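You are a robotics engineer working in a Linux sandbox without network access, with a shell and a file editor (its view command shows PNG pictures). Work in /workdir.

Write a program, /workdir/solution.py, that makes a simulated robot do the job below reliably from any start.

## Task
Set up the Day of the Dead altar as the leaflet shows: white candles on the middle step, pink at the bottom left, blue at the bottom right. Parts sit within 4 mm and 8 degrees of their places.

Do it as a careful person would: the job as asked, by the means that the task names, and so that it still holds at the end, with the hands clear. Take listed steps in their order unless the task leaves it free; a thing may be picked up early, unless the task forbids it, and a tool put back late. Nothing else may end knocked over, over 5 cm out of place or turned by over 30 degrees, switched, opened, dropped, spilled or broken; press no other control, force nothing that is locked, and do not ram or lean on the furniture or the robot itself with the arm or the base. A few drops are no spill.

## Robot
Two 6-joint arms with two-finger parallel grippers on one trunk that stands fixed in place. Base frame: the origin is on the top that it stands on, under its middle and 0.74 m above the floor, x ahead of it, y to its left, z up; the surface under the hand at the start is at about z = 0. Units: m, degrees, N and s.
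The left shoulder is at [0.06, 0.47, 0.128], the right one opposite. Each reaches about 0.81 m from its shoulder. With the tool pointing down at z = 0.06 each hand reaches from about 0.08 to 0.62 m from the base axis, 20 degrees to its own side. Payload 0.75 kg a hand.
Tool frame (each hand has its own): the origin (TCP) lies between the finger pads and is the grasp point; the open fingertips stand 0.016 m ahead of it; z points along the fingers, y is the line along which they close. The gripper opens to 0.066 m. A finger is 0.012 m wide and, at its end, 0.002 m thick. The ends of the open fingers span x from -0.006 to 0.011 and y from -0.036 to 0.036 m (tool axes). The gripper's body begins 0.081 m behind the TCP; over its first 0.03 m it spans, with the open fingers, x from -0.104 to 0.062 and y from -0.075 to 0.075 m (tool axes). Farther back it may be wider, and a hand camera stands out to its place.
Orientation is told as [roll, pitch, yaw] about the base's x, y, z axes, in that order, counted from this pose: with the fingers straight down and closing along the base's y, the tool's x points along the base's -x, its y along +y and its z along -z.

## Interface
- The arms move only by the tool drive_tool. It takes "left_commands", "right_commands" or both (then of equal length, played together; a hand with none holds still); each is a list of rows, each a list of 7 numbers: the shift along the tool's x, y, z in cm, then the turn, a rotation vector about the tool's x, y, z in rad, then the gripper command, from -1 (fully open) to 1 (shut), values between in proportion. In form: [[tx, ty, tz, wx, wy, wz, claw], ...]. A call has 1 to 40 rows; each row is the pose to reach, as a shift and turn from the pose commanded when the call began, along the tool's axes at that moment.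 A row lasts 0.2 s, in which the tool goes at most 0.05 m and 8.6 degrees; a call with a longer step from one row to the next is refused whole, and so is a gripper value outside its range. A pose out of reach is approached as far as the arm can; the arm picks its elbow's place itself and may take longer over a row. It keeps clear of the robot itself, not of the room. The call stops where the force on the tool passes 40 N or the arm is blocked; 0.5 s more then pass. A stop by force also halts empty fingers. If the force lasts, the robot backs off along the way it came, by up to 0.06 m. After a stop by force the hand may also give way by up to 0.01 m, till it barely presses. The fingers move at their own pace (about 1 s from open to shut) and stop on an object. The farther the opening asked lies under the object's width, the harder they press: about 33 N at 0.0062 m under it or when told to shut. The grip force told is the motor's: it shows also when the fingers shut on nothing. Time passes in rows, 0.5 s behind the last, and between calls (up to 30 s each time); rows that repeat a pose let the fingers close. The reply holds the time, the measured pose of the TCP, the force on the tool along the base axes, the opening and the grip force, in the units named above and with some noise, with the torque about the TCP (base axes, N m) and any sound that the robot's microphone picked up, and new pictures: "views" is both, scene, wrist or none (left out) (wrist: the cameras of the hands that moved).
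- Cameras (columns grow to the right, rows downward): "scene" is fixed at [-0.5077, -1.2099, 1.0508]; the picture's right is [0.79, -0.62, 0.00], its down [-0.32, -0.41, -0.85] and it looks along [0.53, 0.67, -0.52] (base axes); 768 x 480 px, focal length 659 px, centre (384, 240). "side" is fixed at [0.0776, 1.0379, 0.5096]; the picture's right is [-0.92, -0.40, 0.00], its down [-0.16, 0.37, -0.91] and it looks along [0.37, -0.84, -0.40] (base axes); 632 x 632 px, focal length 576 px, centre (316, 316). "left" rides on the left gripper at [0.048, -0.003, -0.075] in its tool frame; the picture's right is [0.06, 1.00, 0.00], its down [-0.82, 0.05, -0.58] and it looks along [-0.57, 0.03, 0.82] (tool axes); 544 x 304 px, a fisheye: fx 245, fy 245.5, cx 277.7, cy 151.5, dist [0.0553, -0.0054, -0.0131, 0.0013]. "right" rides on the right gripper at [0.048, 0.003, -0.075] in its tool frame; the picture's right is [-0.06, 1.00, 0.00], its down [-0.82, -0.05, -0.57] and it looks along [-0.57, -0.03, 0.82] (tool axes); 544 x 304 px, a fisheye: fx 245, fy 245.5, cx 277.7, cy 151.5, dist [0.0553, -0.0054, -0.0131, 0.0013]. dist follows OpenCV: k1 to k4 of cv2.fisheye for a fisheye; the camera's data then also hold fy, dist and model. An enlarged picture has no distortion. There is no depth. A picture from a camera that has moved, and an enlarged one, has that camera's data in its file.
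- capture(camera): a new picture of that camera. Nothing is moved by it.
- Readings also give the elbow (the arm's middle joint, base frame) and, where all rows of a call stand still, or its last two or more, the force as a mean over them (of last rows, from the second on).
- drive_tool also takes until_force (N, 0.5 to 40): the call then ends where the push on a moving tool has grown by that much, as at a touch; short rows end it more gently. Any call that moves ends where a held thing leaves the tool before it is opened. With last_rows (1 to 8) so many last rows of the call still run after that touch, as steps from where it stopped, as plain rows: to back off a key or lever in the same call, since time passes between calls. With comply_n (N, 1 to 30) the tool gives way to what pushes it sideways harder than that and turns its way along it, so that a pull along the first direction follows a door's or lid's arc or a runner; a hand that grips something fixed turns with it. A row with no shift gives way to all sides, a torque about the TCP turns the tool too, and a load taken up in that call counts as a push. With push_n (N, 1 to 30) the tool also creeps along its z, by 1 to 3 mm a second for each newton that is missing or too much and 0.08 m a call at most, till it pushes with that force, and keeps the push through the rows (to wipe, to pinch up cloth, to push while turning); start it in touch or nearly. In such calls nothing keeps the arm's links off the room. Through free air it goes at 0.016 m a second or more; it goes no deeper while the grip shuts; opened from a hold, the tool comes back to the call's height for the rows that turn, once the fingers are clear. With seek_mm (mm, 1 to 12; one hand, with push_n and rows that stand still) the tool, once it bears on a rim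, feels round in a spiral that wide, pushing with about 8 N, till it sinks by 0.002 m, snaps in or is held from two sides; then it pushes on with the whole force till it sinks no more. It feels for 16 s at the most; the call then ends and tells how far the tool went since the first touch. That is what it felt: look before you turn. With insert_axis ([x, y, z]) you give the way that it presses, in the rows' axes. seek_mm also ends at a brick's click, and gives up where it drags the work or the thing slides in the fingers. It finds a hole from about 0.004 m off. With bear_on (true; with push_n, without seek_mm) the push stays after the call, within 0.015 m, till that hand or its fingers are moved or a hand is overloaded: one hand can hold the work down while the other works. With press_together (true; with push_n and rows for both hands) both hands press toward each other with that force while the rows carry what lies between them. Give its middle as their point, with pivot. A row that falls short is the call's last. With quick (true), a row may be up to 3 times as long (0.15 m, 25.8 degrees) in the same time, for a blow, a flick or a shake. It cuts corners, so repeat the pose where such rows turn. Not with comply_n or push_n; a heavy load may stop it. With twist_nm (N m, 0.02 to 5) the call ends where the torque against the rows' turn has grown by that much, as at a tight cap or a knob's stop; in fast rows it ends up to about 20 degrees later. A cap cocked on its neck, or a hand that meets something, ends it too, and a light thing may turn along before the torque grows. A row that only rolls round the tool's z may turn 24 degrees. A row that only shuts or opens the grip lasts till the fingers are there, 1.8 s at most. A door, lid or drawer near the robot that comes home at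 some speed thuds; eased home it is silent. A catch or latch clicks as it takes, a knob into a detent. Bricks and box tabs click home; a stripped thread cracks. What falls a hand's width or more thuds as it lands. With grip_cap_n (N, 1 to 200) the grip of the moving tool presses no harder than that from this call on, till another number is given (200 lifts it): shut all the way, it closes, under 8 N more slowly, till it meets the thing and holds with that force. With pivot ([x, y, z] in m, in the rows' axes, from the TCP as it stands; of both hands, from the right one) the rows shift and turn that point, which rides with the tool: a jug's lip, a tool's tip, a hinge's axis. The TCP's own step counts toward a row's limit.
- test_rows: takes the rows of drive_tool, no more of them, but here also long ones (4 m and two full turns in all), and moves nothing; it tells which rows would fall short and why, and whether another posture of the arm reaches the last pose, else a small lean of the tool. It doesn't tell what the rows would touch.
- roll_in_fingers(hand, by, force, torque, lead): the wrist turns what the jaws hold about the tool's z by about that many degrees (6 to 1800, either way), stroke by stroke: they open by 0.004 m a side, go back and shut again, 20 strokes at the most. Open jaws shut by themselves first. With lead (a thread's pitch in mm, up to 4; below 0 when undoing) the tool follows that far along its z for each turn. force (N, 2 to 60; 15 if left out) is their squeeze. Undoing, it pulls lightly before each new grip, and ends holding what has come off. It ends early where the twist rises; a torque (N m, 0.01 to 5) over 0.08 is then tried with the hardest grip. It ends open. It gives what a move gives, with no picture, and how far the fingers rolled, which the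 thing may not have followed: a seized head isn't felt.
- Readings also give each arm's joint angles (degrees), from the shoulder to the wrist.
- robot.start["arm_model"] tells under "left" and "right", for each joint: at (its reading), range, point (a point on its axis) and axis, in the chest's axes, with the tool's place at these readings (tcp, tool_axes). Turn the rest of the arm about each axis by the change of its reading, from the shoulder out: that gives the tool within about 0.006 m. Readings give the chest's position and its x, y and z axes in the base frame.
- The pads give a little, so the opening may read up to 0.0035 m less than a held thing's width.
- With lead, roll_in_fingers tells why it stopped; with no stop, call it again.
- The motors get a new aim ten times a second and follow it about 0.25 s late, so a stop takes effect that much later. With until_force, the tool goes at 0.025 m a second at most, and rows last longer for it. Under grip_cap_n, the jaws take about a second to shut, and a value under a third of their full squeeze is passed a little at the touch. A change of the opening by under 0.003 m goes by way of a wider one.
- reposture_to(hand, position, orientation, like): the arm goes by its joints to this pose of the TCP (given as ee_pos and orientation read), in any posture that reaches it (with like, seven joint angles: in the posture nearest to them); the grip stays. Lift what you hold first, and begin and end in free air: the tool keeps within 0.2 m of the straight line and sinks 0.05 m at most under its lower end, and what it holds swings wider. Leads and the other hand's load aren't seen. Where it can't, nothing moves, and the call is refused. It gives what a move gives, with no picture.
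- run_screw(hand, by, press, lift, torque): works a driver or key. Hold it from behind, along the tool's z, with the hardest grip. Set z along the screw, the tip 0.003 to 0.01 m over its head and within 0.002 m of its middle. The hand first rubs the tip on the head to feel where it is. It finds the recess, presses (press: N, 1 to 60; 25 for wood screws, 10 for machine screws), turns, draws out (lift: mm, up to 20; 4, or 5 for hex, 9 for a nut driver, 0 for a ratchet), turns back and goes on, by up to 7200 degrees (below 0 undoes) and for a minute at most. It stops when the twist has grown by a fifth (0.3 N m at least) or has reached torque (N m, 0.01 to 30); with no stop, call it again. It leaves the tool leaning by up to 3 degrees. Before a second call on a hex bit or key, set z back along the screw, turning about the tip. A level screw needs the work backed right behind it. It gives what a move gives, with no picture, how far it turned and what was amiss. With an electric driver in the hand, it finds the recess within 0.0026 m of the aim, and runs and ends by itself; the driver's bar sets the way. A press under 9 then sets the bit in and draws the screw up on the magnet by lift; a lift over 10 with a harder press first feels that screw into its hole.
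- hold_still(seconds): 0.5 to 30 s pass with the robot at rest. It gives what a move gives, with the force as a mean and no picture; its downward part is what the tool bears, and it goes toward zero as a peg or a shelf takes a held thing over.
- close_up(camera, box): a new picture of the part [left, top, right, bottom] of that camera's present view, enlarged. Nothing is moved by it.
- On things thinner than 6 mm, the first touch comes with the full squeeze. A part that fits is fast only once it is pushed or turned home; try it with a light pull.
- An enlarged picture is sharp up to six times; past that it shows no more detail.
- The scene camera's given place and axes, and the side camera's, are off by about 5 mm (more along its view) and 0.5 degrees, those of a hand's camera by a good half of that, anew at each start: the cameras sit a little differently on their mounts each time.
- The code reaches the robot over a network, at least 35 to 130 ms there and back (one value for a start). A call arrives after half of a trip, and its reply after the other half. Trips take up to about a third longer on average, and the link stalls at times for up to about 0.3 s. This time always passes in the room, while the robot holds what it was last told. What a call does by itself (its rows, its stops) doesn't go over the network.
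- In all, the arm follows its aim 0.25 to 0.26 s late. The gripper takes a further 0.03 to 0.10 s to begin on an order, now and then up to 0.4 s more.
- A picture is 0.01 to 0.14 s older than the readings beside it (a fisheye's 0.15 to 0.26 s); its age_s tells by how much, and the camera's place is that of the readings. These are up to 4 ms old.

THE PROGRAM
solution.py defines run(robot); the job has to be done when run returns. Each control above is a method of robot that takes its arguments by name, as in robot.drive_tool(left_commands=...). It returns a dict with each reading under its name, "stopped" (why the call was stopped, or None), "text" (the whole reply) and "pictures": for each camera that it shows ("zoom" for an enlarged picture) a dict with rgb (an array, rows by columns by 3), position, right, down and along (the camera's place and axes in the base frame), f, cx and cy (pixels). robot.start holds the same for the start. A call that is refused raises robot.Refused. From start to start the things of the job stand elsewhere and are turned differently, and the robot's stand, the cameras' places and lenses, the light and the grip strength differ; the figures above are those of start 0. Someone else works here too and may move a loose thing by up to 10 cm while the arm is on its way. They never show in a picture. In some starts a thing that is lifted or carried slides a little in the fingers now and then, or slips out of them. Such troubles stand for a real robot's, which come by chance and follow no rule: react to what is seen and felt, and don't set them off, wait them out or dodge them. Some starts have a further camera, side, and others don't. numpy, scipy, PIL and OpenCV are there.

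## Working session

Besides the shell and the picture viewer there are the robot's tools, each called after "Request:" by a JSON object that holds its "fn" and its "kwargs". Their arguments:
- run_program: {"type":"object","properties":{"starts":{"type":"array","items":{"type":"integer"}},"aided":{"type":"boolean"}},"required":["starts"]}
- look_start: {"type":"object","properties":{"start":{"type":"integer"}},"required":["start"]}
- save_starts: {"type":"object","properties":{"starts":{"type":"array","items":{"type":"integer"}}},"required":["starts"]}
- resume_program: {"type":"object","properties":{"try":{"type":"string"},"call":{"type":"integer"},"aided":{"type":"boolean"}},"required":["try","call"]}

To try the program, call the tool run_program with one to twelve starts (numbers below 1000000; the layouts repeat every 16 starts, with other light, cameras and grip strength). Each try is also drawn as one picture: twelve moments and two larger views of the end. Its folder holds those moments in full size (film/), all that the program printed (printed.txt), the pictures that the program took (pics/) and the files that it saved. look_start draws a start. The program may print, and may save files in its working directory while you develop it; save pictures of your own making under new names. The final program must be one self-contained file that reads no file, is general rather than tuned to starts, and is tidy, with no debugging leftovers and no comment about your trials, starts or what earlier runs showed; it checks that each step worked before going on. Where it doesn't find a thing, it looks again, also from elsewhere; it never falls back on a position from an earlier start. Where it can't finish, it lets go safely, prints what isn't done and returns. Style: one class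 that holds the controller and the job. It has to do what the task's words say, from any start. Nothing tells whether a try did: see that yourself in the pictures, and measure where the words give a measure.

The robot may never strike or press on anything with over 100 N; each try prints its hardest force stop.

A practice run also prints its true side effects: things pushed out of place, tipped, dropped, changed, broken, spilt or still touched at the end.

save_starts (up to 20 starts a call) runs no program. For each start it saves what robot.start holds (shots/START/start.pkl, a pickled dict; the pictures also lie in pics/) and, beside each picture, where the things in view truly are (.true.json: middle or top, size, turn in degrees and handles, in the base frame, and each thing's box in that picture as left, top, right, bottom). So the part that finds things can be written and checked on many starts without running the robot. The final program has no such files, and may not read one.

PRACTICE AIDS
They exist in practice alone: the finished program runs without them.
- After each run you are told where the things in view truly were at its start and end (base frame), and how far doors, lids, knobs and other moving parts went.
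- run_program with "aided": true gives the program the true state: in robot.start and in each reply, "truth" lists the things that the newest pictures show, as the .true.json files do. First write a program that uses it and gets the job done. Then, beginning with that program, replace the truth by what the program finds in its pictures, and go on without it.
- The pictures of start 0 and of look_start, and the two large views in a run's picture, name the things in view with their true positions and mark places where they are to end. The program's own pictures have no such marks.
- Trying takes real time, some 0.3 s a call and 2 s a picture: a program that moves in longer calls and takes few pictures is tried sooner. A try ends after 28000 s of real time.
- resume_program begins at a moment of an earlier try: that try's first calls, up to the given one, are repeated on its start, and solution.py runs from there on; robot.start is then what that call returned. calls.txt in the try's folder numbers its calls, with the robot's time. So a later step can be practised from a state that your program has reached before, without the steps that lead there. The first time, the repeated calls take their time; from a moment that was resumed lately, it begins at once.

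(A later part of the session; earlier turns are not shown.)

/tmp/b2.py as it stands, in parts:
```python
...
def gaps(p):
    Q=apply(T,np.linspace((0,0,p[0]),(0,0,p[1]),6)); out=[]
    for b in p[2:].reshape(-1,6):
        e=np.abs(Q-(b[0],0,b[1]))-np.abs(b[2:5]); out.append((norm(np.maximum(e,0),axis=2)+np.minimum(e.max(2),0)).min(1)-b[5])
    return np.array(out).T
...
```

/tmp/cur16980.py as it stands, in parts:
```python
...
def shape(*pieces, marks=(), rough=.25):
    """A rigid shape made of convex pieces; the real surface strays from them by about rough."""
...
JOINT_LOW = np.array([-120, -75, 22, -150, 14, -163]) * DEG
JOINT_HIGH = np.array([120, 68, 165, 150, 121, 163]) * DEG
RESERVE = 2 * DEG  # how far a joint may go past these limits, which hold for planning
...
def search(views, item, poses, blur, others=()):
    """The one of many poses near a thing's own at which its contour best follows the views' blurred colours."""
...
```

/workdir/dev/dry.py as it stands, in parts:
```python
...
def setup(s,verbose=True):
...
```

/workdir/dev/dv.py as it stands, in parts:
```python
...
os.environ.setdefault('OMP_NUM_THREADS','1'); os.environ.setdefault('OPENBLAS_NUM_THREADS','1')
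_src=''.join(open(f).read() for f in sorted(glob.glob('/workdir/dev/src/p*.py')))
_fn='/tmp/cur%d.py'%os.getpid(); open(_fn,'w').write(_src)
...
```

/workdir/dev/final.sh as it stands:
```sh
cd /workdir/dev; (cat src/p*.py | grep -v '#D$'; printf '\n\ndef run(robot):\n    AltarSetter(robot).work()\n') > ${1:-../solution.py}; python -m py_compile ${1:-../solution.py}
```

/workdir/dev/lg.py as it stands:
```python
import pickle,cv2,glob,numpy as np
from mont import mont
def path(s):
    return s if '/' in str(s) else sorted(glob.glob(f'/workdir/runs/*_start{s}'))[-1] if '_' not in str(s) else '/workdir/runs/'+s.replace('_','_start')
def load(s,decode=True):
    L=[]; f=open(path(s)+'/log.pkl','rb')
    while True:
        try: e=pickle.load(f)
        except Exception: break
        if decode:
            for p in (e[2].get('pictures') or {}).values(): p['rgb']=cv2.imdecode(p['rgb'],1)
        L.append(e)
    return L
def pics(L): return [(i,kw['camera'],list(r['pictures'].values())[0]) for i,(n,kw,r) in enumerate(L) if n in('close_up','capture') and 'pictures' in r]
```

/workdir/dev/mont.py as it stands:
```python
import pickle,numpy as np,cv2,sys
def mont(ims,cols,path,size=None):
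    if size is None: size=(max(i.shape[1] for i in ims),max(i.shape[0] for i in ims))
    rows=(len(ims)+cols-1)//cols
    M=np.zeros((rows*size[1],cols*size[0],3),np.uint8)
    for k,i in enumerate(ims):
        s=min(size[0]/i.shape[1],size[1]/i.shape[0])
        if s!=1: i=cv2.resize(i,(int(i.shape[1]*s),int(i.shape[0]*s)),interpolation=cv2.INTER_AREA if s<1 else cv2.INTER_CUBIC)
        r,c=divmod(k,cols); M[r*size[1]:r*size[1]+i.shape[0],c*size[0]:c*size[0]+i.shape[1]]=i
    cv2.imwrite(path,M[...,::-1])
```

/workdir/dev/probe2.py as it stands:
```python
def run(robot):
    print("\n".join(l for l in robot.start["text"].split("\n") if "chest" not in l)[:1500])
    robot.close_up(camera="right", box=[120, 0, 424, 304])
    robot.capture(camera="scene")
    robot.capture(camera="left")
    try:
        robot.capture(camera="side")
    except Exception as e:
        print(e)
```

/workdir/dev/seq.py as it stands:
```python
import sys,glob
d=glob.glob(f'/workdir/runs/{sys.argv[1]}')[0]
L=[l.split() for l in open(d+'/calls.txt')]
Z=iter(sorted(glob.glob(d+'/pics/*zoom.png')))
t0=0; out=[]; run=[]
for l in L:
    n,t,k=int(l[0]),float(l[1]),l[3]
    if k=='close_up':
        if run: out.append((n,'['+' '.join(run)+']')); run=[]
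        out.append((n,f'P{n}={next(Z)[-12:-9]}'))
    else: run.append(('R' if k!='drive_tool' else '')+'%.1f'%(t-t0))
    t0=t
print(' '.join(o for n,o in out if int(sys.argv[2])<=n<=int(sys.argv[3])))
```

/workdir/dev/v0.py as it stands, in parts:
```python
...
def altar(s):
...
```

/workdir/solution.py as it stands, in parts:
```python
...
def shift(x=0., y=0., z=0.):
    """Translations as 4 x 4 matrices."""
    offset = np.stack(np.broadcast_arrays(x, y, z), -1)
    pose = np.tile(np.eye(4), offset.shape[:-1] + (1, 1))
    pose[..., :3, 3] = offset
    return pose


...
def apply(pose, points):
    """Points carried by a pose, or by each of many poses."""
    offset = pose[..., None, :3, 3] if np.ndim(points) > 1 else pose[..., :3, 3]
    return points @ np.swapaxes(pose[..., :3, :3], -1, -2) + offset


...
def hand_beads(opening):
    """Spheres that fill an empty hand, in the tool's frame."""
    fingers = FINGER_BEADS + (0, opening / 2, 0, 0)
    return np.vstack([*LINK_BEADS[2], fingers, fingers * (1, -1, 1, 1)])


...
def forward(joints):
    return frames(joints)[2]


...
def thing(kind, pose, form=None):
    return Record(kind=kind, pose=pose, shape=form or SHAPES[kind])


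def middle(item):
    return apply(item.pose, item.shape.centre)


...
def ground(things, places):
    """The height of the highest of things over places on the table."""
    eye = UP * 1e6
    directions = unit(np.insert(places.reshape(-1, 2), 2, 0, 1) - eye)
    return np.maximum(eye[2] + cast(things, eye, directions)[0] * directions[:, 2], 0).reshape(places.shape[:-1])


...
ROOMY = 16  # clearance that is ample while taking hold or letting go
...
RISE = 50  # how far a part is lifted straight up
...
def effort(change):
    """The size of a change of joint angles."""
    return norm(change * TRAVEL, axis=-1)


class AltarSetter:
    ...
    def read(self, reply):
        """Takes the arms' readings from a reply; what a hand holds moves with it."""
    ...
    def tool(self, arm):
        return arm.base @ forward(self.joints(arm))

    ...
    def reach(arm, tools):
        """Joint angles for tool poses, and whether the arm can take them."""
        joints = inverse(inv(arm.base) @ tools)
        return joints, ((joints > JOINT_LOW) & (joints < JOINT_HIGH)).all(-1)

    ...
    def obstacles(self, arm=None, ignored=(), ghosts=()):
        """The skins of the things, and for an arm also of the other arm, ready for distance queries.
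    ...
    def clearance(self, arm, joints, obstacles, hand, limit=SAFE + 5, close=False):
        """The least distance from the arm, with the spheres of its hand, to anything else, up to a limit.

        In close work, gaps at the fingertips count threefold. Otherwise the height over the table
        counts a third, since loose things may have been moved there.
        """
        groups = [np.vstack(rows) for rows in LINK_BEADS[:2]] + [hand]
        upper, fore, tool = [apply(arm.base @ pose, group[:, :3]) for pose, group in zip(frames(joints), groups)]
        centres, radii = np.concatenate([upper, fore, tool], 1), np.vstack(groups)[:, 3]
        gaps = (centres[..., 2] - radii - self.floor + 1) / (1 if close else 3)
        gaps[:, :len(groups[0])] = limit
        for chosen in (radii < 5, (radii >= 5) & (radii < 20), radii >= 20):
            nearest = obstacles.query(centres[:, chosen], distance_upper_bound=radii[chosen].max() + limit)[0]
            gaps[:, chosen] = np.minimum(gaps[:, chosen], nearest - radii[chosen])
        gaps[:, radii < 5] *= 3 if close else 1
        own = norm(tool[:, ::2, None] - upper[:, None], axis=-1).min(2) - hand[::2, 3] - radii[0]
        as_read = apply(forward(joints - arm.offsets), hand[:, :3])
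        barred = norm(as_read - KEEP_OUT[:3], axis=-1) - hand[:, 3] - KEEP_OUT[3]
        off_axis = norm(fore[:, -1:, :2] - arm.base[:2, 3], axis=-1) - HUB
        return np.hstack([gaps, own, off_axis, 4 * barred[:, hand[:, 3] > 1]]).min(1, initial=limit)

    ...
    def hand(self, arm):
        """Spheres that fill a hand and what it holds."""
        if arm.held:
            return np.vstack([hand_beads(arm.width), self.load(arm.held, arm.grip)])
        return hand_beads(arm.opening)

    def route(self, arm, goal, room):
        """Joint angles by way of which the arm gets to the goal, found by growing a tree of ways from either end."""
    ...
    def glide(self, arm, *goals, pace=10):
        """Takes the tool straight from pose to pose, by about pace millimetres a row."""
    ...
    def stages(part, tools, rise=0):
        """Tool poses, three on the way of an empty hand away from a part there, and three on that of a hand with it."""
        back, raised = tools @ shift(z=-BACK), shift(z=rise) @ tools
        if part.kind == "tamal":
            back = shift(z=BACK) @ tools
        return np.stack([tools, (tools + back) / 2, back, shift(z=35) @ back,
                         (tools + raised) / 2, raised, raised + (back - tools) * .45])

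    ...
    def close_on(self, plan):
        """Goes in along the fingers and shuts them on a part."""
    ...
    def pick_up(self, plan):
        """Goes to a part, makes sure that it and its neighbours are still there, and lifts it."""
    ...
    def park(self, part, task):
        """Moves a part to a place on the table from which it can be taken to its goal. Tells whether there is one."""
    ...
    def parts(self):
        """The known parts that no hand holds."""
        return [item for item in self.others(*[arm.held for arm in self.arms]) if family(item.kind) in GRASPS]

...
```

Request:
{"fn": "resume_program", "kwargs": {"try": "048_start468", "call": 79}}

```text
start 468: the program ran to its end; ended at 233 s after 4 calls; force stops 1, the hardest at 40 N; side effects: altar bloom0 is still touched; picture: runs/050_start468/film.png
truly, at the start (base frame, m): wooden cross middle [0.495, -0.205, 0.084], turned -90.0 degrees; clay candlestick middle [0.205, 0.113, 0.022], turned 23.0 degrees; altar candle middle [0.42, -0.129, 0.052], turned -90.0 degrees; clay candlestick middle [0.323, 0.311, 0.022], turned 143.0 degrees; altar candle middle [0.42, -0.23, 0.052], turned -90.0 degrees; clay candlestick middle [0.401, 0.477, 0.022], turned -180.0 degrees; altar candle middle [0.42, -0.28, 0.052], turned -90.0 degrees; clay candlestick middle [0.423, 0.613, 0.022], turned -80.0 degrees; altar candle middle [0.42, -0.18, 0.052], turned -90.0 degrees; bud vase middle [0.292, 0.506, 0.029], turned 89.0 degrees; paper marigold middle [0.446, -0.094, 0.032], turned -150.0 degrees; bud vase middle [0.189, 0.266, 0.029], turned -115.0 degrees; paper marigold middle [0.489, -0.397, 0.014], turned 54.0 degrees; cane arch middle [0.516, 0.443,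 0.117], turned -94.0 degrees; vine ring middle [0.326, 0.605, 0.008], turned -36.0 degrees; gourd bowl middle [0.311, -0.339, 0.021], turned -114.0 degrees
truly, at the end (base frame, m): wooden cross middle [0.495, -0.205, 0.084], turned -90.0 degrees; clay candlestick middle [0.205, 0.113, 0.022], turned 23.0 degrees; altar candle middle [0.42, -0.129, 0.052], turned -90.0 degrees; clay candlestick middle [0.323, 0.311, 0.022], turned 143.0 degrees; altar candle middle [0.42, -0.23, 0.052], turned -90.0 degrees; clay candlestick middle [0.401, 0.477, 0.022], turned -180.0 degrees; altar candle middle [0.42, -0.28, 0.052], turned -90.0 degrees; clay candlestick middle [0.423, 0.613, 0.022], turned -80.0 degrees; altar candle middle [0.42, -0.18, 0.052], turned -90.0 degrees; bud vase middle [0.292, 0.506, 0.029], turned 89.0 degrees; paper marigold middle [0.436, -0.067, 0.103], turned -116.0 degrees; bud vase middle [0.189, 0.266, 0.029], turned -115.0 degrees; paper marigold middle [0.489, -0.397, 0.014], turned 54.0 degrees; cane arch middle [0.516, 0.443, 0.117], turned -94.0 degrees; vine ring middle [0.326, 0.605, 0.008], turned -36.0 degrees; gourd bowl middle [0.311, -0.339, 0.021], turned -114.0 degrees
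time: 232.6
left_ee_pos: [0.1451, 0.3717, 0.1634]
left_orientation: [-60.9, 4.8, -35.4]
left_wrist_force: [-0.9, -1.1, 0.5]
left_wrist_torque: [-0.06, 0.05, 0.01]
left_width: 0.066
left_grasp_force: 0.2
left_joint angles: [-11.5, -20.7, 0.0, 145.2, 36.2, 106.0, -50.7]
left_elbow: [0.01, 0.46, 0.4299]
right_ee_pos: [0.4246, -0.0594, 0.1124]
right_orientation: [0.4, -12.4, 139.6]
right_wrist_force: [0.8, 1.4, 3.3]
right_wrist_torque: [-0.06, 0.04, 0.04]
right_width: 0.0079
right_grasp_force: 25.9
right_joint angles: [44.0, 44.6, 0.0, 44.0, 12.3, 93.0, -95.3]
right_elbow: [0.2421, -0.2942, 0.3]
right joints allow a turn about the tool's z of: [270.0, -80.0]
stops so far: 2, the hardest at 40 N
stopped in row 12 (right hand): the force on the tool passed its limit at 40 N (the readings are from after the stop); the commanded pose is now the measured one
```

```bash
cd /workdir; cp dev/final_v5.py solution.py; ls runs/049*/pics runs/050*/pics
```

```text
runs/049_start468/pics:
089_zoom.json
089_zoom.png
090_scene.json
090_scene.png
091_left.json
091_left.png
092_side.json
092_side.png

runs/050_start468/pics:
106_zoom.json
106_zoom.png
107_scene.json
107_scene.png
108_left.json
108_left.png
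109_side.json
109_side.png
```

```bash
cd /workdir/runs; python - <<'E'
import cv2,numpy as np
def f(im,h=470): return cv2.resize(im,None,fx=h/im.shape[0],fy=h/im.shape[0],interpolation=cv2.INTER_CUBIC)
R=[]
for d,n in (('049',89),('050',106)):
    p=f'{d}_start468/pics/%03d_%s.png'
    R.append(np.hstack([f(cv2.imread(p%(n,'zoom'))),f(cv2.imread(p%(n+1,'scene'))),f(cv2.imread(p%(n+3,'side')))]))
cv2.imwrite('/tmp/s468.png',np.vstack(R))
E
```

```text
(no output)
```

View /tmp/s468.png

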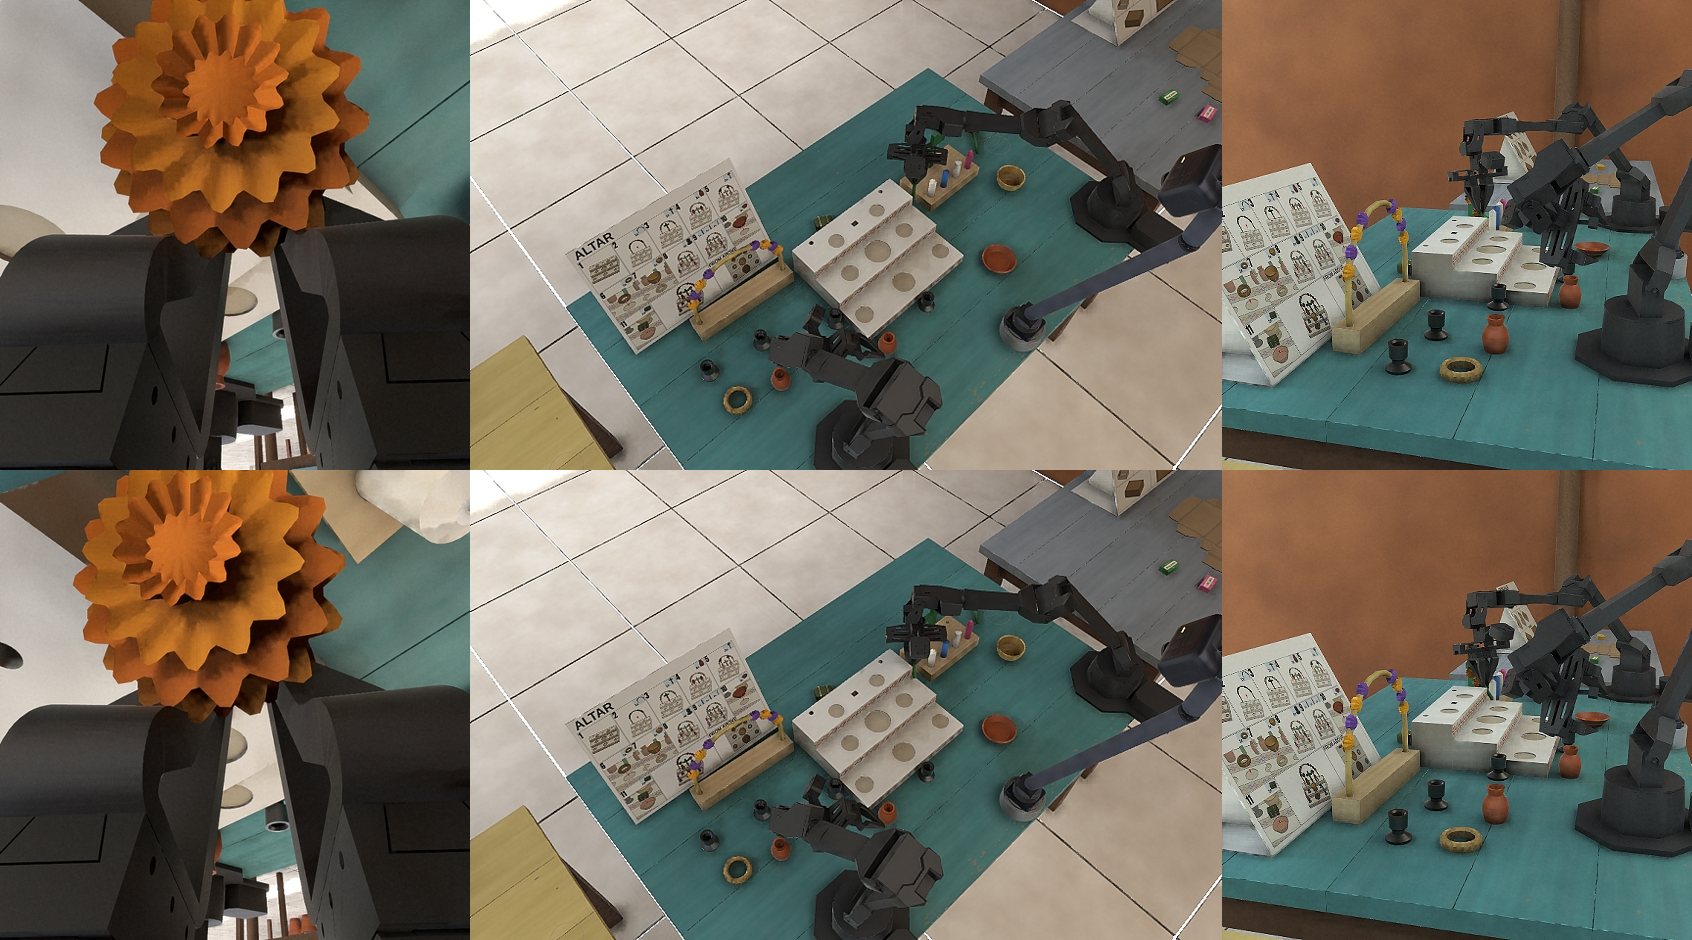

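```bash
cd /workdir/dev; sed -n 90,124p ../solution.py; sed -n 446,451p ../solution.py; cat > tun.py <<'E'
# how deep do routes take a load into the altar?  python - layout seeds
import dv,dry
from dv import *
s=int(sys.argv[1]); A=dry.setup(s,False)
part=min((p for p in A.parts() if p.kind=='marigold'),key=lambda p:norm(middle(p)[:2]-(446,-94)))
task=[t for t in A.tasks if t.kind=='marigold'][-1]
got=[]; mv=A.move; A.move=lambda plan,stop: got.append((plan,stop)); A.park(part,task); plan,stop=got[0]; arm=plan.arm
p0=part.pose.copy(); T=cKDTree(apply(A.altar.pose,A.altar.shape.skin))
for seed in range(int(sys.argv[2])):
    A.random=np.random.default_rng(seed); part.pose=shift(*A.random.normal(0,1.5,2))@p0; arm.held=None; arm.opening=plan.group.opening
    arm.reading=arm.aim=A.reach(arm,A.stages(part,part.pose@inv(plan.grip))[3])[0]-arm.offsets; arm.command=arm.aim
    try:
        A.pick_up(plan); room=A.obstacles(arm),A.hand(arm)
        st=A.route(arm,A.reach(arm,A.stages(part,plan.place,18)[6])[0],room)
    except Exception as e: print(seed,e); continue
    q=np.vstack([np.linspace(a,b,int(effort(b-a)/2)+2) for a,b in zip(st,st[1:])])[:150]
    P=apply(arm.base@forward(q)@arm.grip,part.shape.skin).reshape(-1,3); ins=P[:,2]<ground([A.altar],P[:,:2])
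    print(seed,'z %.0f start gap %.1f'%(middle(part)[2],A.clearance(arm,q[:1],*room)[0]),'depth %.1f'%(T.query(P[ins])[0].max() if ins.any() else 0),flush=True)
E
python - 20 14 < tun.py
```

```text
def solid(points, colour, hollow=False):
    """A convex piece with its face planes, samples of its edges and points on its skin."""
    points = np.asarray(points, float)
    hull = ConvexHull(points)
    normals, corners = hull.equations[:, :3], points[hull.simplices]
    centre = (points.min(0) + points.max(0)) / 2
    radius = norm(points - centre, axis=1).max()
    face, slot = np.nonzero((hull.neighbors > np.arange(len(normals))[:, None])
                            & (dot(normals[:, None], normals[hull.neighbors]) < .99999))
    start, end = corners[face, (slot + 1) % 3], corners[face, (slot + 2) % 3]
    counts = np.ceil(norm(end - start, axis=1) / np.clip(radius / 25, 2.5, 8)).astype(int)
    edges = np.stack([start, (end - start) / counts[:, None], normals[face],
                      normals[hull.neighbors[face, slot]]], 1).repeat(counts, 0)
    edges[:, 0] += edges[:, 1] * np.concatenate([np.arange(n) + .5 for n in counts])[:, None]
    area = norm(np.cross(corners[:, 1] - corners[:, 0], corners[:, 2] - corners[:, 0]), axis=1) / 2
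    area *= ~(hollow & (normals[:, 2] > .999))
    random = np.random.default_rng(0)
    drawn = random.choice(len(area), int(area.sum() / np.clip(radius / 8, 5, 25)), p=area / area.sum())
    skin = np.einsum("ij,ijk->ik", random.dirichlet([1, 1, 1], len(drawn)), corners[drawn])
    return Record(planes=np.unique(hull.equations.round(5), axis=0), corners=points[hull.vertices],
                  edges=edges, skin=skin, centre=centre, radius=radius, colour=colour, volume=hull.volume)


def shape(*pieces, marks=(), rough=.25):
    """A rigid shape made of convex pieces; the real surface strays from them by about rough."""
    corners = np.vstack([piece.corners for piece in pieces])
    centre = (corners.min(0) + corners.max(0)) / 2
    return Record(pieces=pieces, corners=corners, rough=rough,
                  centre=centre, radius=norm(corners - centre, axis=1).max(),
                  centres=np.array([piece.centre for piece in pieces]),
                  radii=np.array([piece.radius for piece in pieces]),
                  edges=np.vstack([piece.edges for piece in (*pieces, *marks)]),
                  colours=np.concatenate([[piece.colour] * len(piece.edges) for piece in (*pieces, *marks)]),
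                  skin=np.vstack([piece.skin for piece in pieces]))

def ground(things, places):
    """The height of the highest of things over places on the table."""
    eye = UP * 1e6
    directions = unit(np.insert(places.reshape(-1, 2), 2, 0, 1) - eye)
    return np.maximum(eye[2] + cast(things, eye, directions)[0] * directions[:, 2], 0).reshape(places.shape[:-1])

0 z 101 start gap 4.1 depth 0.0
1 z 101 start gap 2.8 depth 4.0
2 z 101 start gap 4.7 depth 0.0
3 z 101 start gap 7.6 depth 0.0
4 z 101 start gap 4.0 depth 0.0
5 z 101 start gap 5.7 depth 0.0
6 z 101 start gap 1.3 depth 7.1
7 z 101 start gap 3.5 depth 0.0
8 z 101 start gap 5.8 depth 0.0
9 z 101 start gap 3.4 depth 0.0
10 z 101 start gap 4.8 depth 0.0
11 z 101 start gap 2.1 depth 3.5
12 z 101 start gap 2.5 depth 2.9
13 z 101 start gap 8.3 depth 0.0
```

```bash
cd /workdir/dev; cp -r src src_v5; cat > rp.py <<'E'
import glob
def rep(a,b):
    n=0
    for f in glob.glob('/workdir/dev/src/p*.py'):
        s=open(f).read()
        if a in s: n+=s.count(a); open(f,'w').write(s.replace(a,b))
    assert n==1,(n,a)
E
python - <<'E'
from rp import rep
rep('''        gaps[:, radii < 5] *= 3 if close else 1
''','''        gaps[:, radii < 5] *= 3 if close else 1
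''')
rep('''            gaps[:, chosen] = np.minimum(gaps[:, chosen], nearest - radii[chosen])
''','''            if self.altar and radii[chosen].max() < 5:
                nearest[inside(self.altar, centres[:, chosen])] *= -1
            gaps[:, chosen] = np.minimum(gaps[:, chosen], np.maximum(nearest, -limit) - radii[chosen])
''')
rep('''def ground(things, places):
''','''def inside(item, points):
    """Which of the points lie within a thing."""
    points = apply(inv(item.pose), points.reshape(-1, 3)).reshape(points.shape)
    return np.any([(points @ piece.planes[:, :3].T < -piece.planes[:, 3]).all(-1) for piece in item.shape.pieces], 0)


def ground(things, places):
''')
E
echo signed only; python - 20 14 < tun.py | tr '\n' ';'; echo; python - <<'E'
from rp import rep
rep('''        self.close_on(plan)
        self.glide(arm, *self.stages(part, self.tool(arm), RISE)[5:], pace=7)
''','''        self.close_on(plan)
        self.lift(arm)

    def lift(self, arm):
        """Lifts what a hand has taken, and higher than usual if that brings it clear of a neighbour."""
        raised, away = self.stages(arm.held, self.tool(arm), RISE)[5:]
        tools, obstacles = shift(z=np.arange(0, 70, 10)) @ away, self.obstacles(arm)
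        joints, able = self.reach(arm, tools)
        able &= self.clearance(arm, joints, obstacles, hand_beads(arm.width)) > 5
        able &= np.abs(joints - joints[0]).max(1) < .5
        room = self.clearance(arm, joints, obstacles, self.hand(arm), ROOMY)
        self.glide(arm, raised, tools[np.where(np.minimum.accumulate(able), room, -np.inf).argmax()], pace=7)
''')
E
echo with lift; python - 20 14 < tun.py | tr '\n' ';'; sed -n 58,62p ../solution.py; grep -n '"altar"' ../solution.py | head -3; grep -n -A6 '^    "altar"' ../solution.py | cut -c1-130
```

```text
signed only
0 z 101 start gap 4.1 depth 0.0;1 z 101 start gap 2.8 depth 4.0;2 z 101 start gap 4.7 depth 0.0;3 z 101 start gap 7.6 depth 0.0;4 z 101 start gap 4.0 depth 0.0;5 z 101 start gap 5.7 depth 0.0;6 z 101 start gap 1.3 depth 5.1;7 z 101 start gap 3.5 depth 0.0;8 z 101 start gap 5.8 depth 0.0;9 z 101 start gap 3.4 depth 0.0;10 z 101 start gap 4.8 depth 0.0;11 z 101 start gap 2.1 depth 3.5;12 z 101 start gap 2.5 depth 2.9;13 z 101 start gap 8.3 depth 0.0;
with lift
0 z 151 start gap 23.5 depth 0.0;1 z 151 start gap 23.1 depth 0.0;2 z 151 start gap 23.7 depth 0.0;3 z 151 start gap 24.3 depth 0.0;4 z 151 start gap 23.4 depth 0.0;5 z 151 start gap 24.1 depth 0.0;6 z 151 start gap 22.8 depth 0.0;7 z 151 start gap 23.3 depth 0.0;8 z 151 start gap 24.1 depth 0.0;9 z 151 start gap 23.2 depth 0.0;10 z 151 start gap 23.7 depth 0.0;11 z 151 start gap 22.8 depth 0.0;12 z 151 start gap 22.9 depth 0.0;13 z 141 start gap 16.4 depth 0.0;def apply(pose, points):
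    """Points carried by a pose, or by each of many poses."""
    offset = pose[..., None, :3, 3] if np.ndim(points) > 1 else pose[..., :3, 3]
    return points @ np.swapaxes(pose[..., :3, :3], -1, -2) + offset

175:    "altar": shape(*[solid(box((front, back), (-170, 170), (0, top)), WHITE) for front, back, top in STEPS],
1001:        altar, others = thing("altar", self.altar.pose), self.others(self.altar)
1075:        return [item for item in self.things if item.kind in ("altar", "block", "rack")]
175:    "altar": shape(*[solid(box((front, back), (-170, 170), (0, top)), WHITE) for front, back, top in STEPS],
176-                   marks=RIMS),
177-    "block": shape(solid(box((-60, 60), (-100, 100), (0, 34)), WOOD)),
178-    "rack": shape(solid(box((-25, 25), (-135, 135), (0, 41)), WOOD)),
179-    "leaflet": shape(solid(apply(SHEET, box((0, 3), (-210, 210), (8, 304))), WHITE)),
180-    "arch": shape(*[solid(lathe((5.5, 0), (5.5, 96), sides=16) + (0, y, 0), STRAW) for y in (-120, 120)],
181-                  *[solid(apply(BOW, stretch), STRAW) for stretch in hoop(120, 5.5, 5.5, np.linspace(0, np.pi, 13))],
```

```bash
cd /workdir/dev; python - <<'E'
from rp import rep
rep('''            if self.altar and radii[chosen].max() < 5:
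                nearest[inside(self.altar, centres[:, chosen])] *= -1
            gaps[:, chosen] = np.minimum(gaps[:, chosen], np.maximum(nearest, -limit) - radii[chosen])
''','''            gaps[:, chosen] = np.minimum(gaps[:, chosen], nearest - radii[chosen])
''')
rep('''def inside(item, points):
    """Which of the points lie within a thing."""
    points = apply(inv(item.pose), points.reshape(-1, 3)).reshape(points.shape)
    return np.any([(points @ piece.planes[:, :3].T < -piece.planes[:, 3]).all(-1) for piece in item.shape.pieces], 0)


''','')
rep('''        able &= self.clearance(arm, joints, obstacles, hand_beads(arm.width)) > 5
        able &= np.abs(joints - joints[0]).max(1) < .5
        room = self.clearance(arm, joints, obstacles, self.hand(arm), ROOMY)
''','''        room = self.clearance(arm, joints, obstacles, self.hand(arm), ROOMY)
        able &= (room > room[0] - 3) & (np.abs(joints - joints[0]).max(1) < .5)
        able &= self.clearance(arm, joints, obstacles, hand_beads(arm.width)) > 5
''')
E
python - 20 14 < tun.py | tr '\n' ';'; echo; python - 048_start471 130 500 < seq.py | grep -o ".\{90\}\[[^]]*R[^]]*\].\{30\}"; cp probe2.py ../solution.py
```

```text
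0 z 151 start gap 23.5 depth 0.0;1 z 151 start gap 23.1 depth 0.0;2 z 151 start gap 23.7 depth 0.0;3 z 151 start gap 24.3 depth 0.0;4 z 151 start gap 23.4 depth 0.0;5 z 151 start gap 24.1 depth 0.0;6 z 151 start gap 22.8 depth 0.0;7 z 151 start gap 23.3 depth 0.0;8 z 151 start gap 24.1 depth 0.0;9 z 151 start gap 23.2 depth 0.0;10 z 151 start gap 23.7 depth 0.0;11 z 151 start gap 22.8 depth 0.0;12 z 151 start gap 22.9 depth 0.0;13 z 141 start gap 16.4 depth 0.0;
5.1 8.7] P461=510 [3.7 2.0 4.0 6.2] P466=516 P467=517 [3.0 2.0 2.0 3.7] P472=522 P473=523 [3.9 R0.9 5.7 R0.8 5.9] P479=529 [8.3] P481=531 [5.1 
```

```bash
cd /workdir/dev; grep reposture ../runs/048_start471/calls.txt | tr '\n' ';'; python - 048_start471 120 160 < seq.py
```

```text
1 0.8 s reposture_to;3 4.1 s reposture_to;6 10.2 s reposture_to;8 13.9 s reposture_to;69 208.5 s reposture_to;71 214.7 s reposture_to;130 416.9 s reposture_to;132 424.4 s reposture_to;475 1258.9 s reposture_to;477 1265.4 s reposture_to;[2.1 3.6] P121=150 P122=151 [6.2 5.7] P125=154 [3.7 2.0 4.1 5.1 R1.0 6.7 R0.8 6.0] P134=164 [4.7] P136=167 [4.8 5.5] P139=170 [5.5 8.0 4.4] P143=175 P144=176 [3.1 1.1 1.0 1.0 1.1 1.0 2.1 3.0] P153=185 P154=186
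```

Request:
{"fn": "resume_program", "kwargs": {"try": "048_start471", "call": 129}}

```text
start 471: the program ran to its end; ended at 416 s after 4 calls; force stops 0; side effects: altar cross is still touched; picture: runs/051_start471/film.png
truly, at the start (base frame, m): wooden cross middle [0.552, -0.365, 0.084], turned -86.0 degrees; clay candlestick middle [0.146, 0.252, 0.022], turned 54.0 degrees; altar candle middle [0.472, -0.295, 0.052], turned -86.0 degrees; clay candlestick middle [0.148, 0.35, 0.022], turned -149.0 degrees; altar candle middle [0.479, -0.395, 0.052], turned -86.0 degrees; clay candlestick middle [0.276, 0.181, 0.022], turned 69.0 degrees; altar candle middle [0.482, -0.445, 0.052], turned -86.0 degrees; clay candlestick middle [0.406, 0.473, 0.022], turned -127.0 degrees; altar candle middle [0.476, -0.345, 0.052], turned -86.0 degrees; bud vase middle [0.062, 0.244, 0.029], turned 23.0 degrees; paper marigold middle [0.562, -0.196, 0.014], turned 176.0 degrees; bud vase middle [0.389, 0.191, 0.029], turned 52.0 degrees; paper marigold middle [0.364, -0.379, 0.014], turned 149.0 degrees; cane arch middle [0.523, 0.322, 0.117], turned -97.0 degrees; vine ring middle [0.641, -0.077, 0.008], turned 155.0 degrees; gourd bowl middle [0.251, -0.347, 0.021], turned -50.0 degrees
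truly, at the end (base frame, m): wooden cross middle [0.447, -0.12, 0.268], turned -90.0 degrees; clay candlestick middle [0.146, 0.252, 0.022], turned 54.0 degrees; altar candle middle [0.472, -0.295, 0.052], turned -86.0 degrees; clay candlestick middle [0.148, 0.35, 0.022], turned -149.0 degrees; altar candle middle [0.479, -0.395, 0.052], turned -86.0 degrees; clay candlestick middle [0.276, 0.181, 0.022], turned 69.0 degrees; altar candle middle [0.482, -0.445, 0.052], turned -86.0 degrees; clay candlestick middle [0.406, 0.473, 0.022], turned -127.0 degrees; altar candle middle [0.476, -0.345, 0.052], turned -86.0 degrees; bud vase middle [0.062, 0.244, 0.029], turned 23.0 degrees; paper marigold middle [0.574, -0.198, 0.014], turned 179.0 degrees; bud vase middle [0.389, 0.191, 0.029], turned 52.0 degrees; paper marigold middle [0.364, -0.379, 0.014], turned 149.0 degrees; cane arch middle [0.49, -0.03, 0.169], turned -90.0 degrees; vine ring middle [0.139, 0.023, 0.008], turned -135.0 degrees; gourd bowl middle [0.251, -0.347, 0.021], turned -50.0 degrees
time: 415.9
left_ee_pos: [0.4384, 0.1286, 0.2343]
left_orientation: [44.0, 41.5, 156.1]
left_wrist_force: [-1.1, -0.2, 1.1]
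left_wrist_torque: [-0.01, 0.03, -0.01]
left_width: 0.0656
left_grasp_force: 0.1
left_joint angles: [26.9, 7.7, 0.0, 96.9, 59.6, 50.8, 135.8]
left_elbow: [0.1482, 0.425, 0.4171]
right_ee_pos: [0.4564, -0.116, 0.3351]
right_orientation: [-8.9, -30.0, 8.1]
right_wrist_force: [-2.2, -2.5, -1.5]
right_wrist_torque: [0.11, -0.12, 0.15]
right_width: 0.0149
right_grasp_force: 27.0
right_joint angles: [51.5, 39.1, 0.0, 13.3, -28.4, 108.8, 31.9]
right_elbow: [0.2071, -0.2861, 0.3231]
right hand out of reach, approached as far as the arm can: row 19 (row 19: the arm is stretched; short by 0.013 m and 2.0 degrees)
right joints allow a turn about the tool's z of: [140.0, -200.0]
```

```bash
cd /workdir/dev; sh final.sh; cd ../runs; ls 051*/pics; python - <<'E'
import cv2,numpy as np,glob
def f(im,h=470): return cv2.resize(im,None,fx=h/im.shape[0],fy=h/im.shape[0],interpolation=cv2.INTER_CUBIC)
cv2.imwrite('/tmp/s471.png',np.hstack([f(cv2.imread(p)) for p in sorted(glob.glob('051*/pics/*.png')) if 'left' not in p]))
E
```

```text
161_zoom.json
161_zoom.png
162_scene.json
162_scene.png
163_left.json
163_left.png
164_side.json
164_side.png
```

View /tmp/s471.png

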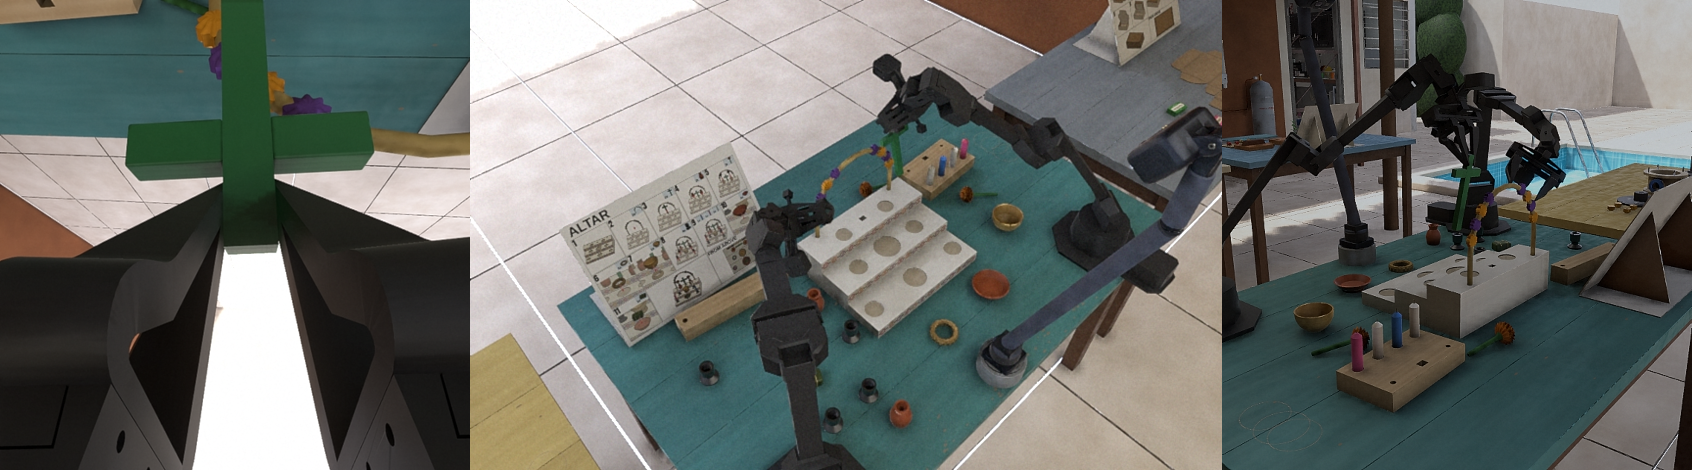

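```bash
cd /workdir/dev; python - <<'E'
from rp import rep
rep("np.clip(target, JOINT_LOW, JOINT_HIGH))","np.clip(target, JOINT_LOW + 3 * RESERVE, JOINT_HIGH))")
E
grep -h "#D$" src/*.py | grep -i "note" | cut -c1-230 | head -30; cat dz.py | head -20
```

```text
    def log(self, *a): getattr(self.robot, "note", lambda *a: None)(self, *a)  #D
from dv import *
A=state('023_63',78); A.things=[t for t in A.things if t.kind in('altar','leaflet','block','rack')]
for a in A.arms: a.shunned=[]
ob=A.obstacles(); near=cKDTree(np.vstack([apply(t.pose,t.shape.skin) for t in A.things+A.stand()]))
def acc(p):
    best=-np.inf
    for g in sorted(A.grasps(p.kind,8),key=lambda g:g.cost):
        for arm in A.arms:
            if best<-15-g.cost and norm(middle(p)[:2]-arm.base[:2,3])<830: best=max(best,A.ease(arm,A.stages(p,p.pose@g.tools,RISE),ob,g.opening).max(initial=-np.inf)-g.cost)
    return best
rows={}
for k in sys.argv[1:]:
    k,_,yaw=k.partition(':')
    for x in range(700,380,-20):
        s=''
        for y in range(340,-260,-30):
            p=thing(k,shift(x,y)@turn('z',float(yaw or 0)*DEG)@rests(k)[0])
            if ground(A.things,np.array([[x,y]],float))[0]>0 or near.query(apply(p.pose,p.shape.corners))[0].min()<12: s+=' '; continue
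            b=acc(p); s+='#' if np.isinf(b) else '.' if b>-35 else '+'
        rows[x]=rows.get(x,'%d '%x)+s+'|'
```

```bash
cd /workdir/dev; grep -h "#D$" src/*.py | cut -c1-250 | grep -i "put\|left\|sit\|placed\|goal" | head; grep -h "candlestick" ../runs/02[3-9]*/printed.txt | awk '{print $2,$3}' | sed 's/[0-9.]*//' | sort | uniq -c | sort -rn | head -8; grep -h "candlestick" ../runs/028*/printed.txt | head -12 | cut -c1-200
```

```text
        self.log("move", part.kind, arm.name, plan.score, middle(part), "to", task.goal[:3, 3], "tilt", np.arccos(-plan.grip[2, 2].clip(-1, 1)) / DEG, "open", plan.group.opening)  #D
            self.log("deliver", arm.held.kind, arm.name, task.goal[:3, 3])  #D
        self.log("  " + {"pick_up": "before grasp", "put_down": "placed"}.get(__import__("sys")._getframe(1).f_code.co_name, "recheck"), quality, middle(item) - apply(before, item.shape.centre), untwist(item.pose @ inv(before))[3:] / DEG, item.info, 
      1 done: vase,
```

```bash
cd /workdir/runs; ls 028*/ | head -12 | tr '\n' ' '; f=$(grep -l "placed" */*.txt | grep -v calls | tail -1); echo $f; grep -l "placed" */*.txt | wc -l; grep -A14 "move candlestick" $f | grep "move\|placed" | head -6 | cut -c1-220
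```

```text
028_start100/: calls.txt film film.png log.pkl notes.txt pics printed.txt snap.pkl solution.py state134.pkl state150.pkl 042_start139/notes.txt
101
```

```bash
cd /workdir/runs; grep -A14 "move candlestick" 028_start100/notes.txt | grep "move\|placed" | head -4 | cut -c1-220; python - <<'E'
import glob,re,numpy as np
R=[]
for f in sorted(glob.glob('02[3-9]*/notes.txt')):
    k=None
    for l in open(f):
        m=re.search(r'(move|deliver) ([a-z ]+?) (left|right)',l)
        if m: k=m[2]
        if ' placed ' in l and k=='candlestick':
            v=[np.array(x.split(),float) for x in re.findall(r'\[([-0-9. e+]+)\]',l)[:2]]
            R.append((np.hypot(*v[1][:2]),v[0][2]))
R=np.array(R); print(len(R),np.percentile(R[:,0],[50,90,97,99,100]).round(1),np.percentile(R[:,1],[1,50,90,97,99,100]).round(1)); print(R[R[:,0]>1.5].round(1).tolist())
E
```

```text
296 795 move candlestick left -12.95 [425.89 609.82  22.91] to [376.82 212.14  59.  ] tilt 10.00 open 46
313 847 move candlestick left -12.69 [206.27 111.3   23.16] to [376.82 212.14  59.  ] tilt 10.00 open 46
331 892 move candlestick left -12.92 [403.61 473.99  22.13] to [375.95  22.15  59.  ] tilt 10.00 open 46
354 939 move candlestick left -12.95 [524.   604.75  19.39] to [282.   252.58  27.  ] tilt 10.00 open 46
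203 [1.4 3.1 4.2 4.5 5.5] [-2.3  0.1  0.9  1.4  1.7  2.4]
[[2.6, 0.2], [1.9, 0.1], [1.6, 0.0], [2.8, 0.6], [2.4, 0.2], [2.3, 0.1], [3.4, 1.2], [5.5, -0.5], [2.8, -0.1], [1.6, 0.4], [1.8, -0.1], [2.5, 0.7], [3.1, -0.0], [2.5, 1.4], [4.0, 1.2], [1.8, -0.1], [2.5, 1.0], [4.2, 0.4], [1.7, 0.1], [1.8, -0.2], [4.4, -2.5], [2.8, -2.3], [3.7, -2.3], [1.8, -0.3], [2.4, 0.1], [4.5, -0.5], [2.5, 0.1], [3.9, -0.4], [1.9, -0.1], [3.5, -1.8], [2.5, 0.7], [2.2, -0.6], [1.7, -0.2], [1.9, 0.1], [1.8, 0.5], [2.3, -0.2], [2.3, 0.1], [2.0, 0.1], [2.3, -0.3], [2.7, 0.4], [2.5, 0.0], [2.5, 1.2], [1.7, 0.9], [2.0, 0.0], [1.6, 0.3], [1.9, 0.2], [1.6, 0.8], [2.2, 0.5], [1.5, 0.0], [3.2, 0.7], [1.6, 0.6], [3.4, -0.2], [1.9, -0.0], [3.1, 1.0], [4.3, -0.2], [2.2, 0.2], [1.6, -0.1], [2.2, 0.4], [1.7, -0.1], [1.6, 0.2], [3.4, -2.0], [4.0, 0.4], [4.5, -2.7], [1.7, 0.1], [1.8, 0.2], [2.2, 0.2], [1.6, 1.0], [4.1, 0.7], [2.3, -0.2], [1.9, 1.1], [2.0, -0.1], [2.2, -0.0], [3.0, -0.0], [2.9, -0.2], [3.0, 0.5], [2.5, 0.1], [1.7, 1.1], [1.8, 0.1], [1.5, 0.4], [2.1, -0.0], [1.8, 0.3], [2.0, -0.2], [2.7, 0.3], [2.7, 0.0], [1.9, -0.0], [1.6, 1.2], [5.5, -0.8], [3.2, 0.1], [2.0, 0.4], [1.5, 1.6], [1.9, 0.7], [1.6, -0.6], [2.8, -0.2], [2.3, 0.0], [3.3, 1.6], [2.1, 0.4], [1.6, 0.7], [3.3, 0.0], [2.3, 0.2]]
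```

```bash
cd /workdir/dev; sh final.sh; cp ../solution.py final_v6.py; diff final_v5.py final_v6.py; awk 'length>120' ../solution.py | wc -l; (timeout 300 python - 20 < dry.py > /tmp/d1.txt 2>&1 &  timeout 300 python - 23 < dry.py > /tmp/d2.txt 2>&1; wait); tail -n 2 /tmp/d1.txt /tmp/d2.txt | cut -c1-120; grep -c "TROUBLE\|LONG\|Setback" /tmp/d1.txt /tmp/d2.txt; ls -d ../runs/03[1-9]* ../runs/04[012]* | cut -c9-11 | uniq -c | tr -s ' \n' ' '
```

```text
841c841
<             way = grow(trees[side], np.clip(target, JOINT_LOW, JOINT_HIGH))
---
>             way = grow(trees[side], np.clip(target, JOINT_LOW + 3 * RESERVE, JOINT_HIGH))
1449c1449,1459
<         self.glide(arm, *self.stages(part, self.tool(arm), RISE)[5:], pace=7)
---
>         self.lift(arm)
> 
>     def lift(self, arm):
>         """Lifts what a hand has taken, and higher than usual if that brings it clear of a neighbour."""
>         raised, away = self.stages(arm.held, self.tool(arm), RISE)[5:]
>         tools, obstacles = shift(z=np.arange(0, 70, 10)) @ away, self.obstacles(arm)
>         joints, able = self.reach(arm, tools)
>         room = self.clearance(arm, joints, obstacles, self.hand(arm), ROOMY)
>         able &= (room > room[0] - 3) & (np.abs(joints - joints[0]).max(1) < .5)
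>         able &= self.clearance(arm, joints, obstacles, hand_beads(arm.width)) > 5
>         self.glide(arm, raised, tools[np.where(np.minimum.accumulate(able), room, -np.inf).argmax()], pace=7)
0
==> /tmp/d1.txt <==
 111   842 move tamal left -21.4 [140.  20.  12.] to [284. 118.  37.] tilt 20.0 open 50
 112   916 UNDONE []

==> /tmp/d2.txt <==
  91   744 move tamal left -19.5 [251. 321.  13.] to [281. -30.  37.] tilt 30.0 open 50
  92   826 UNDONE []
/tmp/d1.txt:0
/tmp/d2.txt:0
 1 031 1 032 1 033 12 034 1 035 1 036 1 037 12 038 1 039 1 040 1 041 8 042 
```

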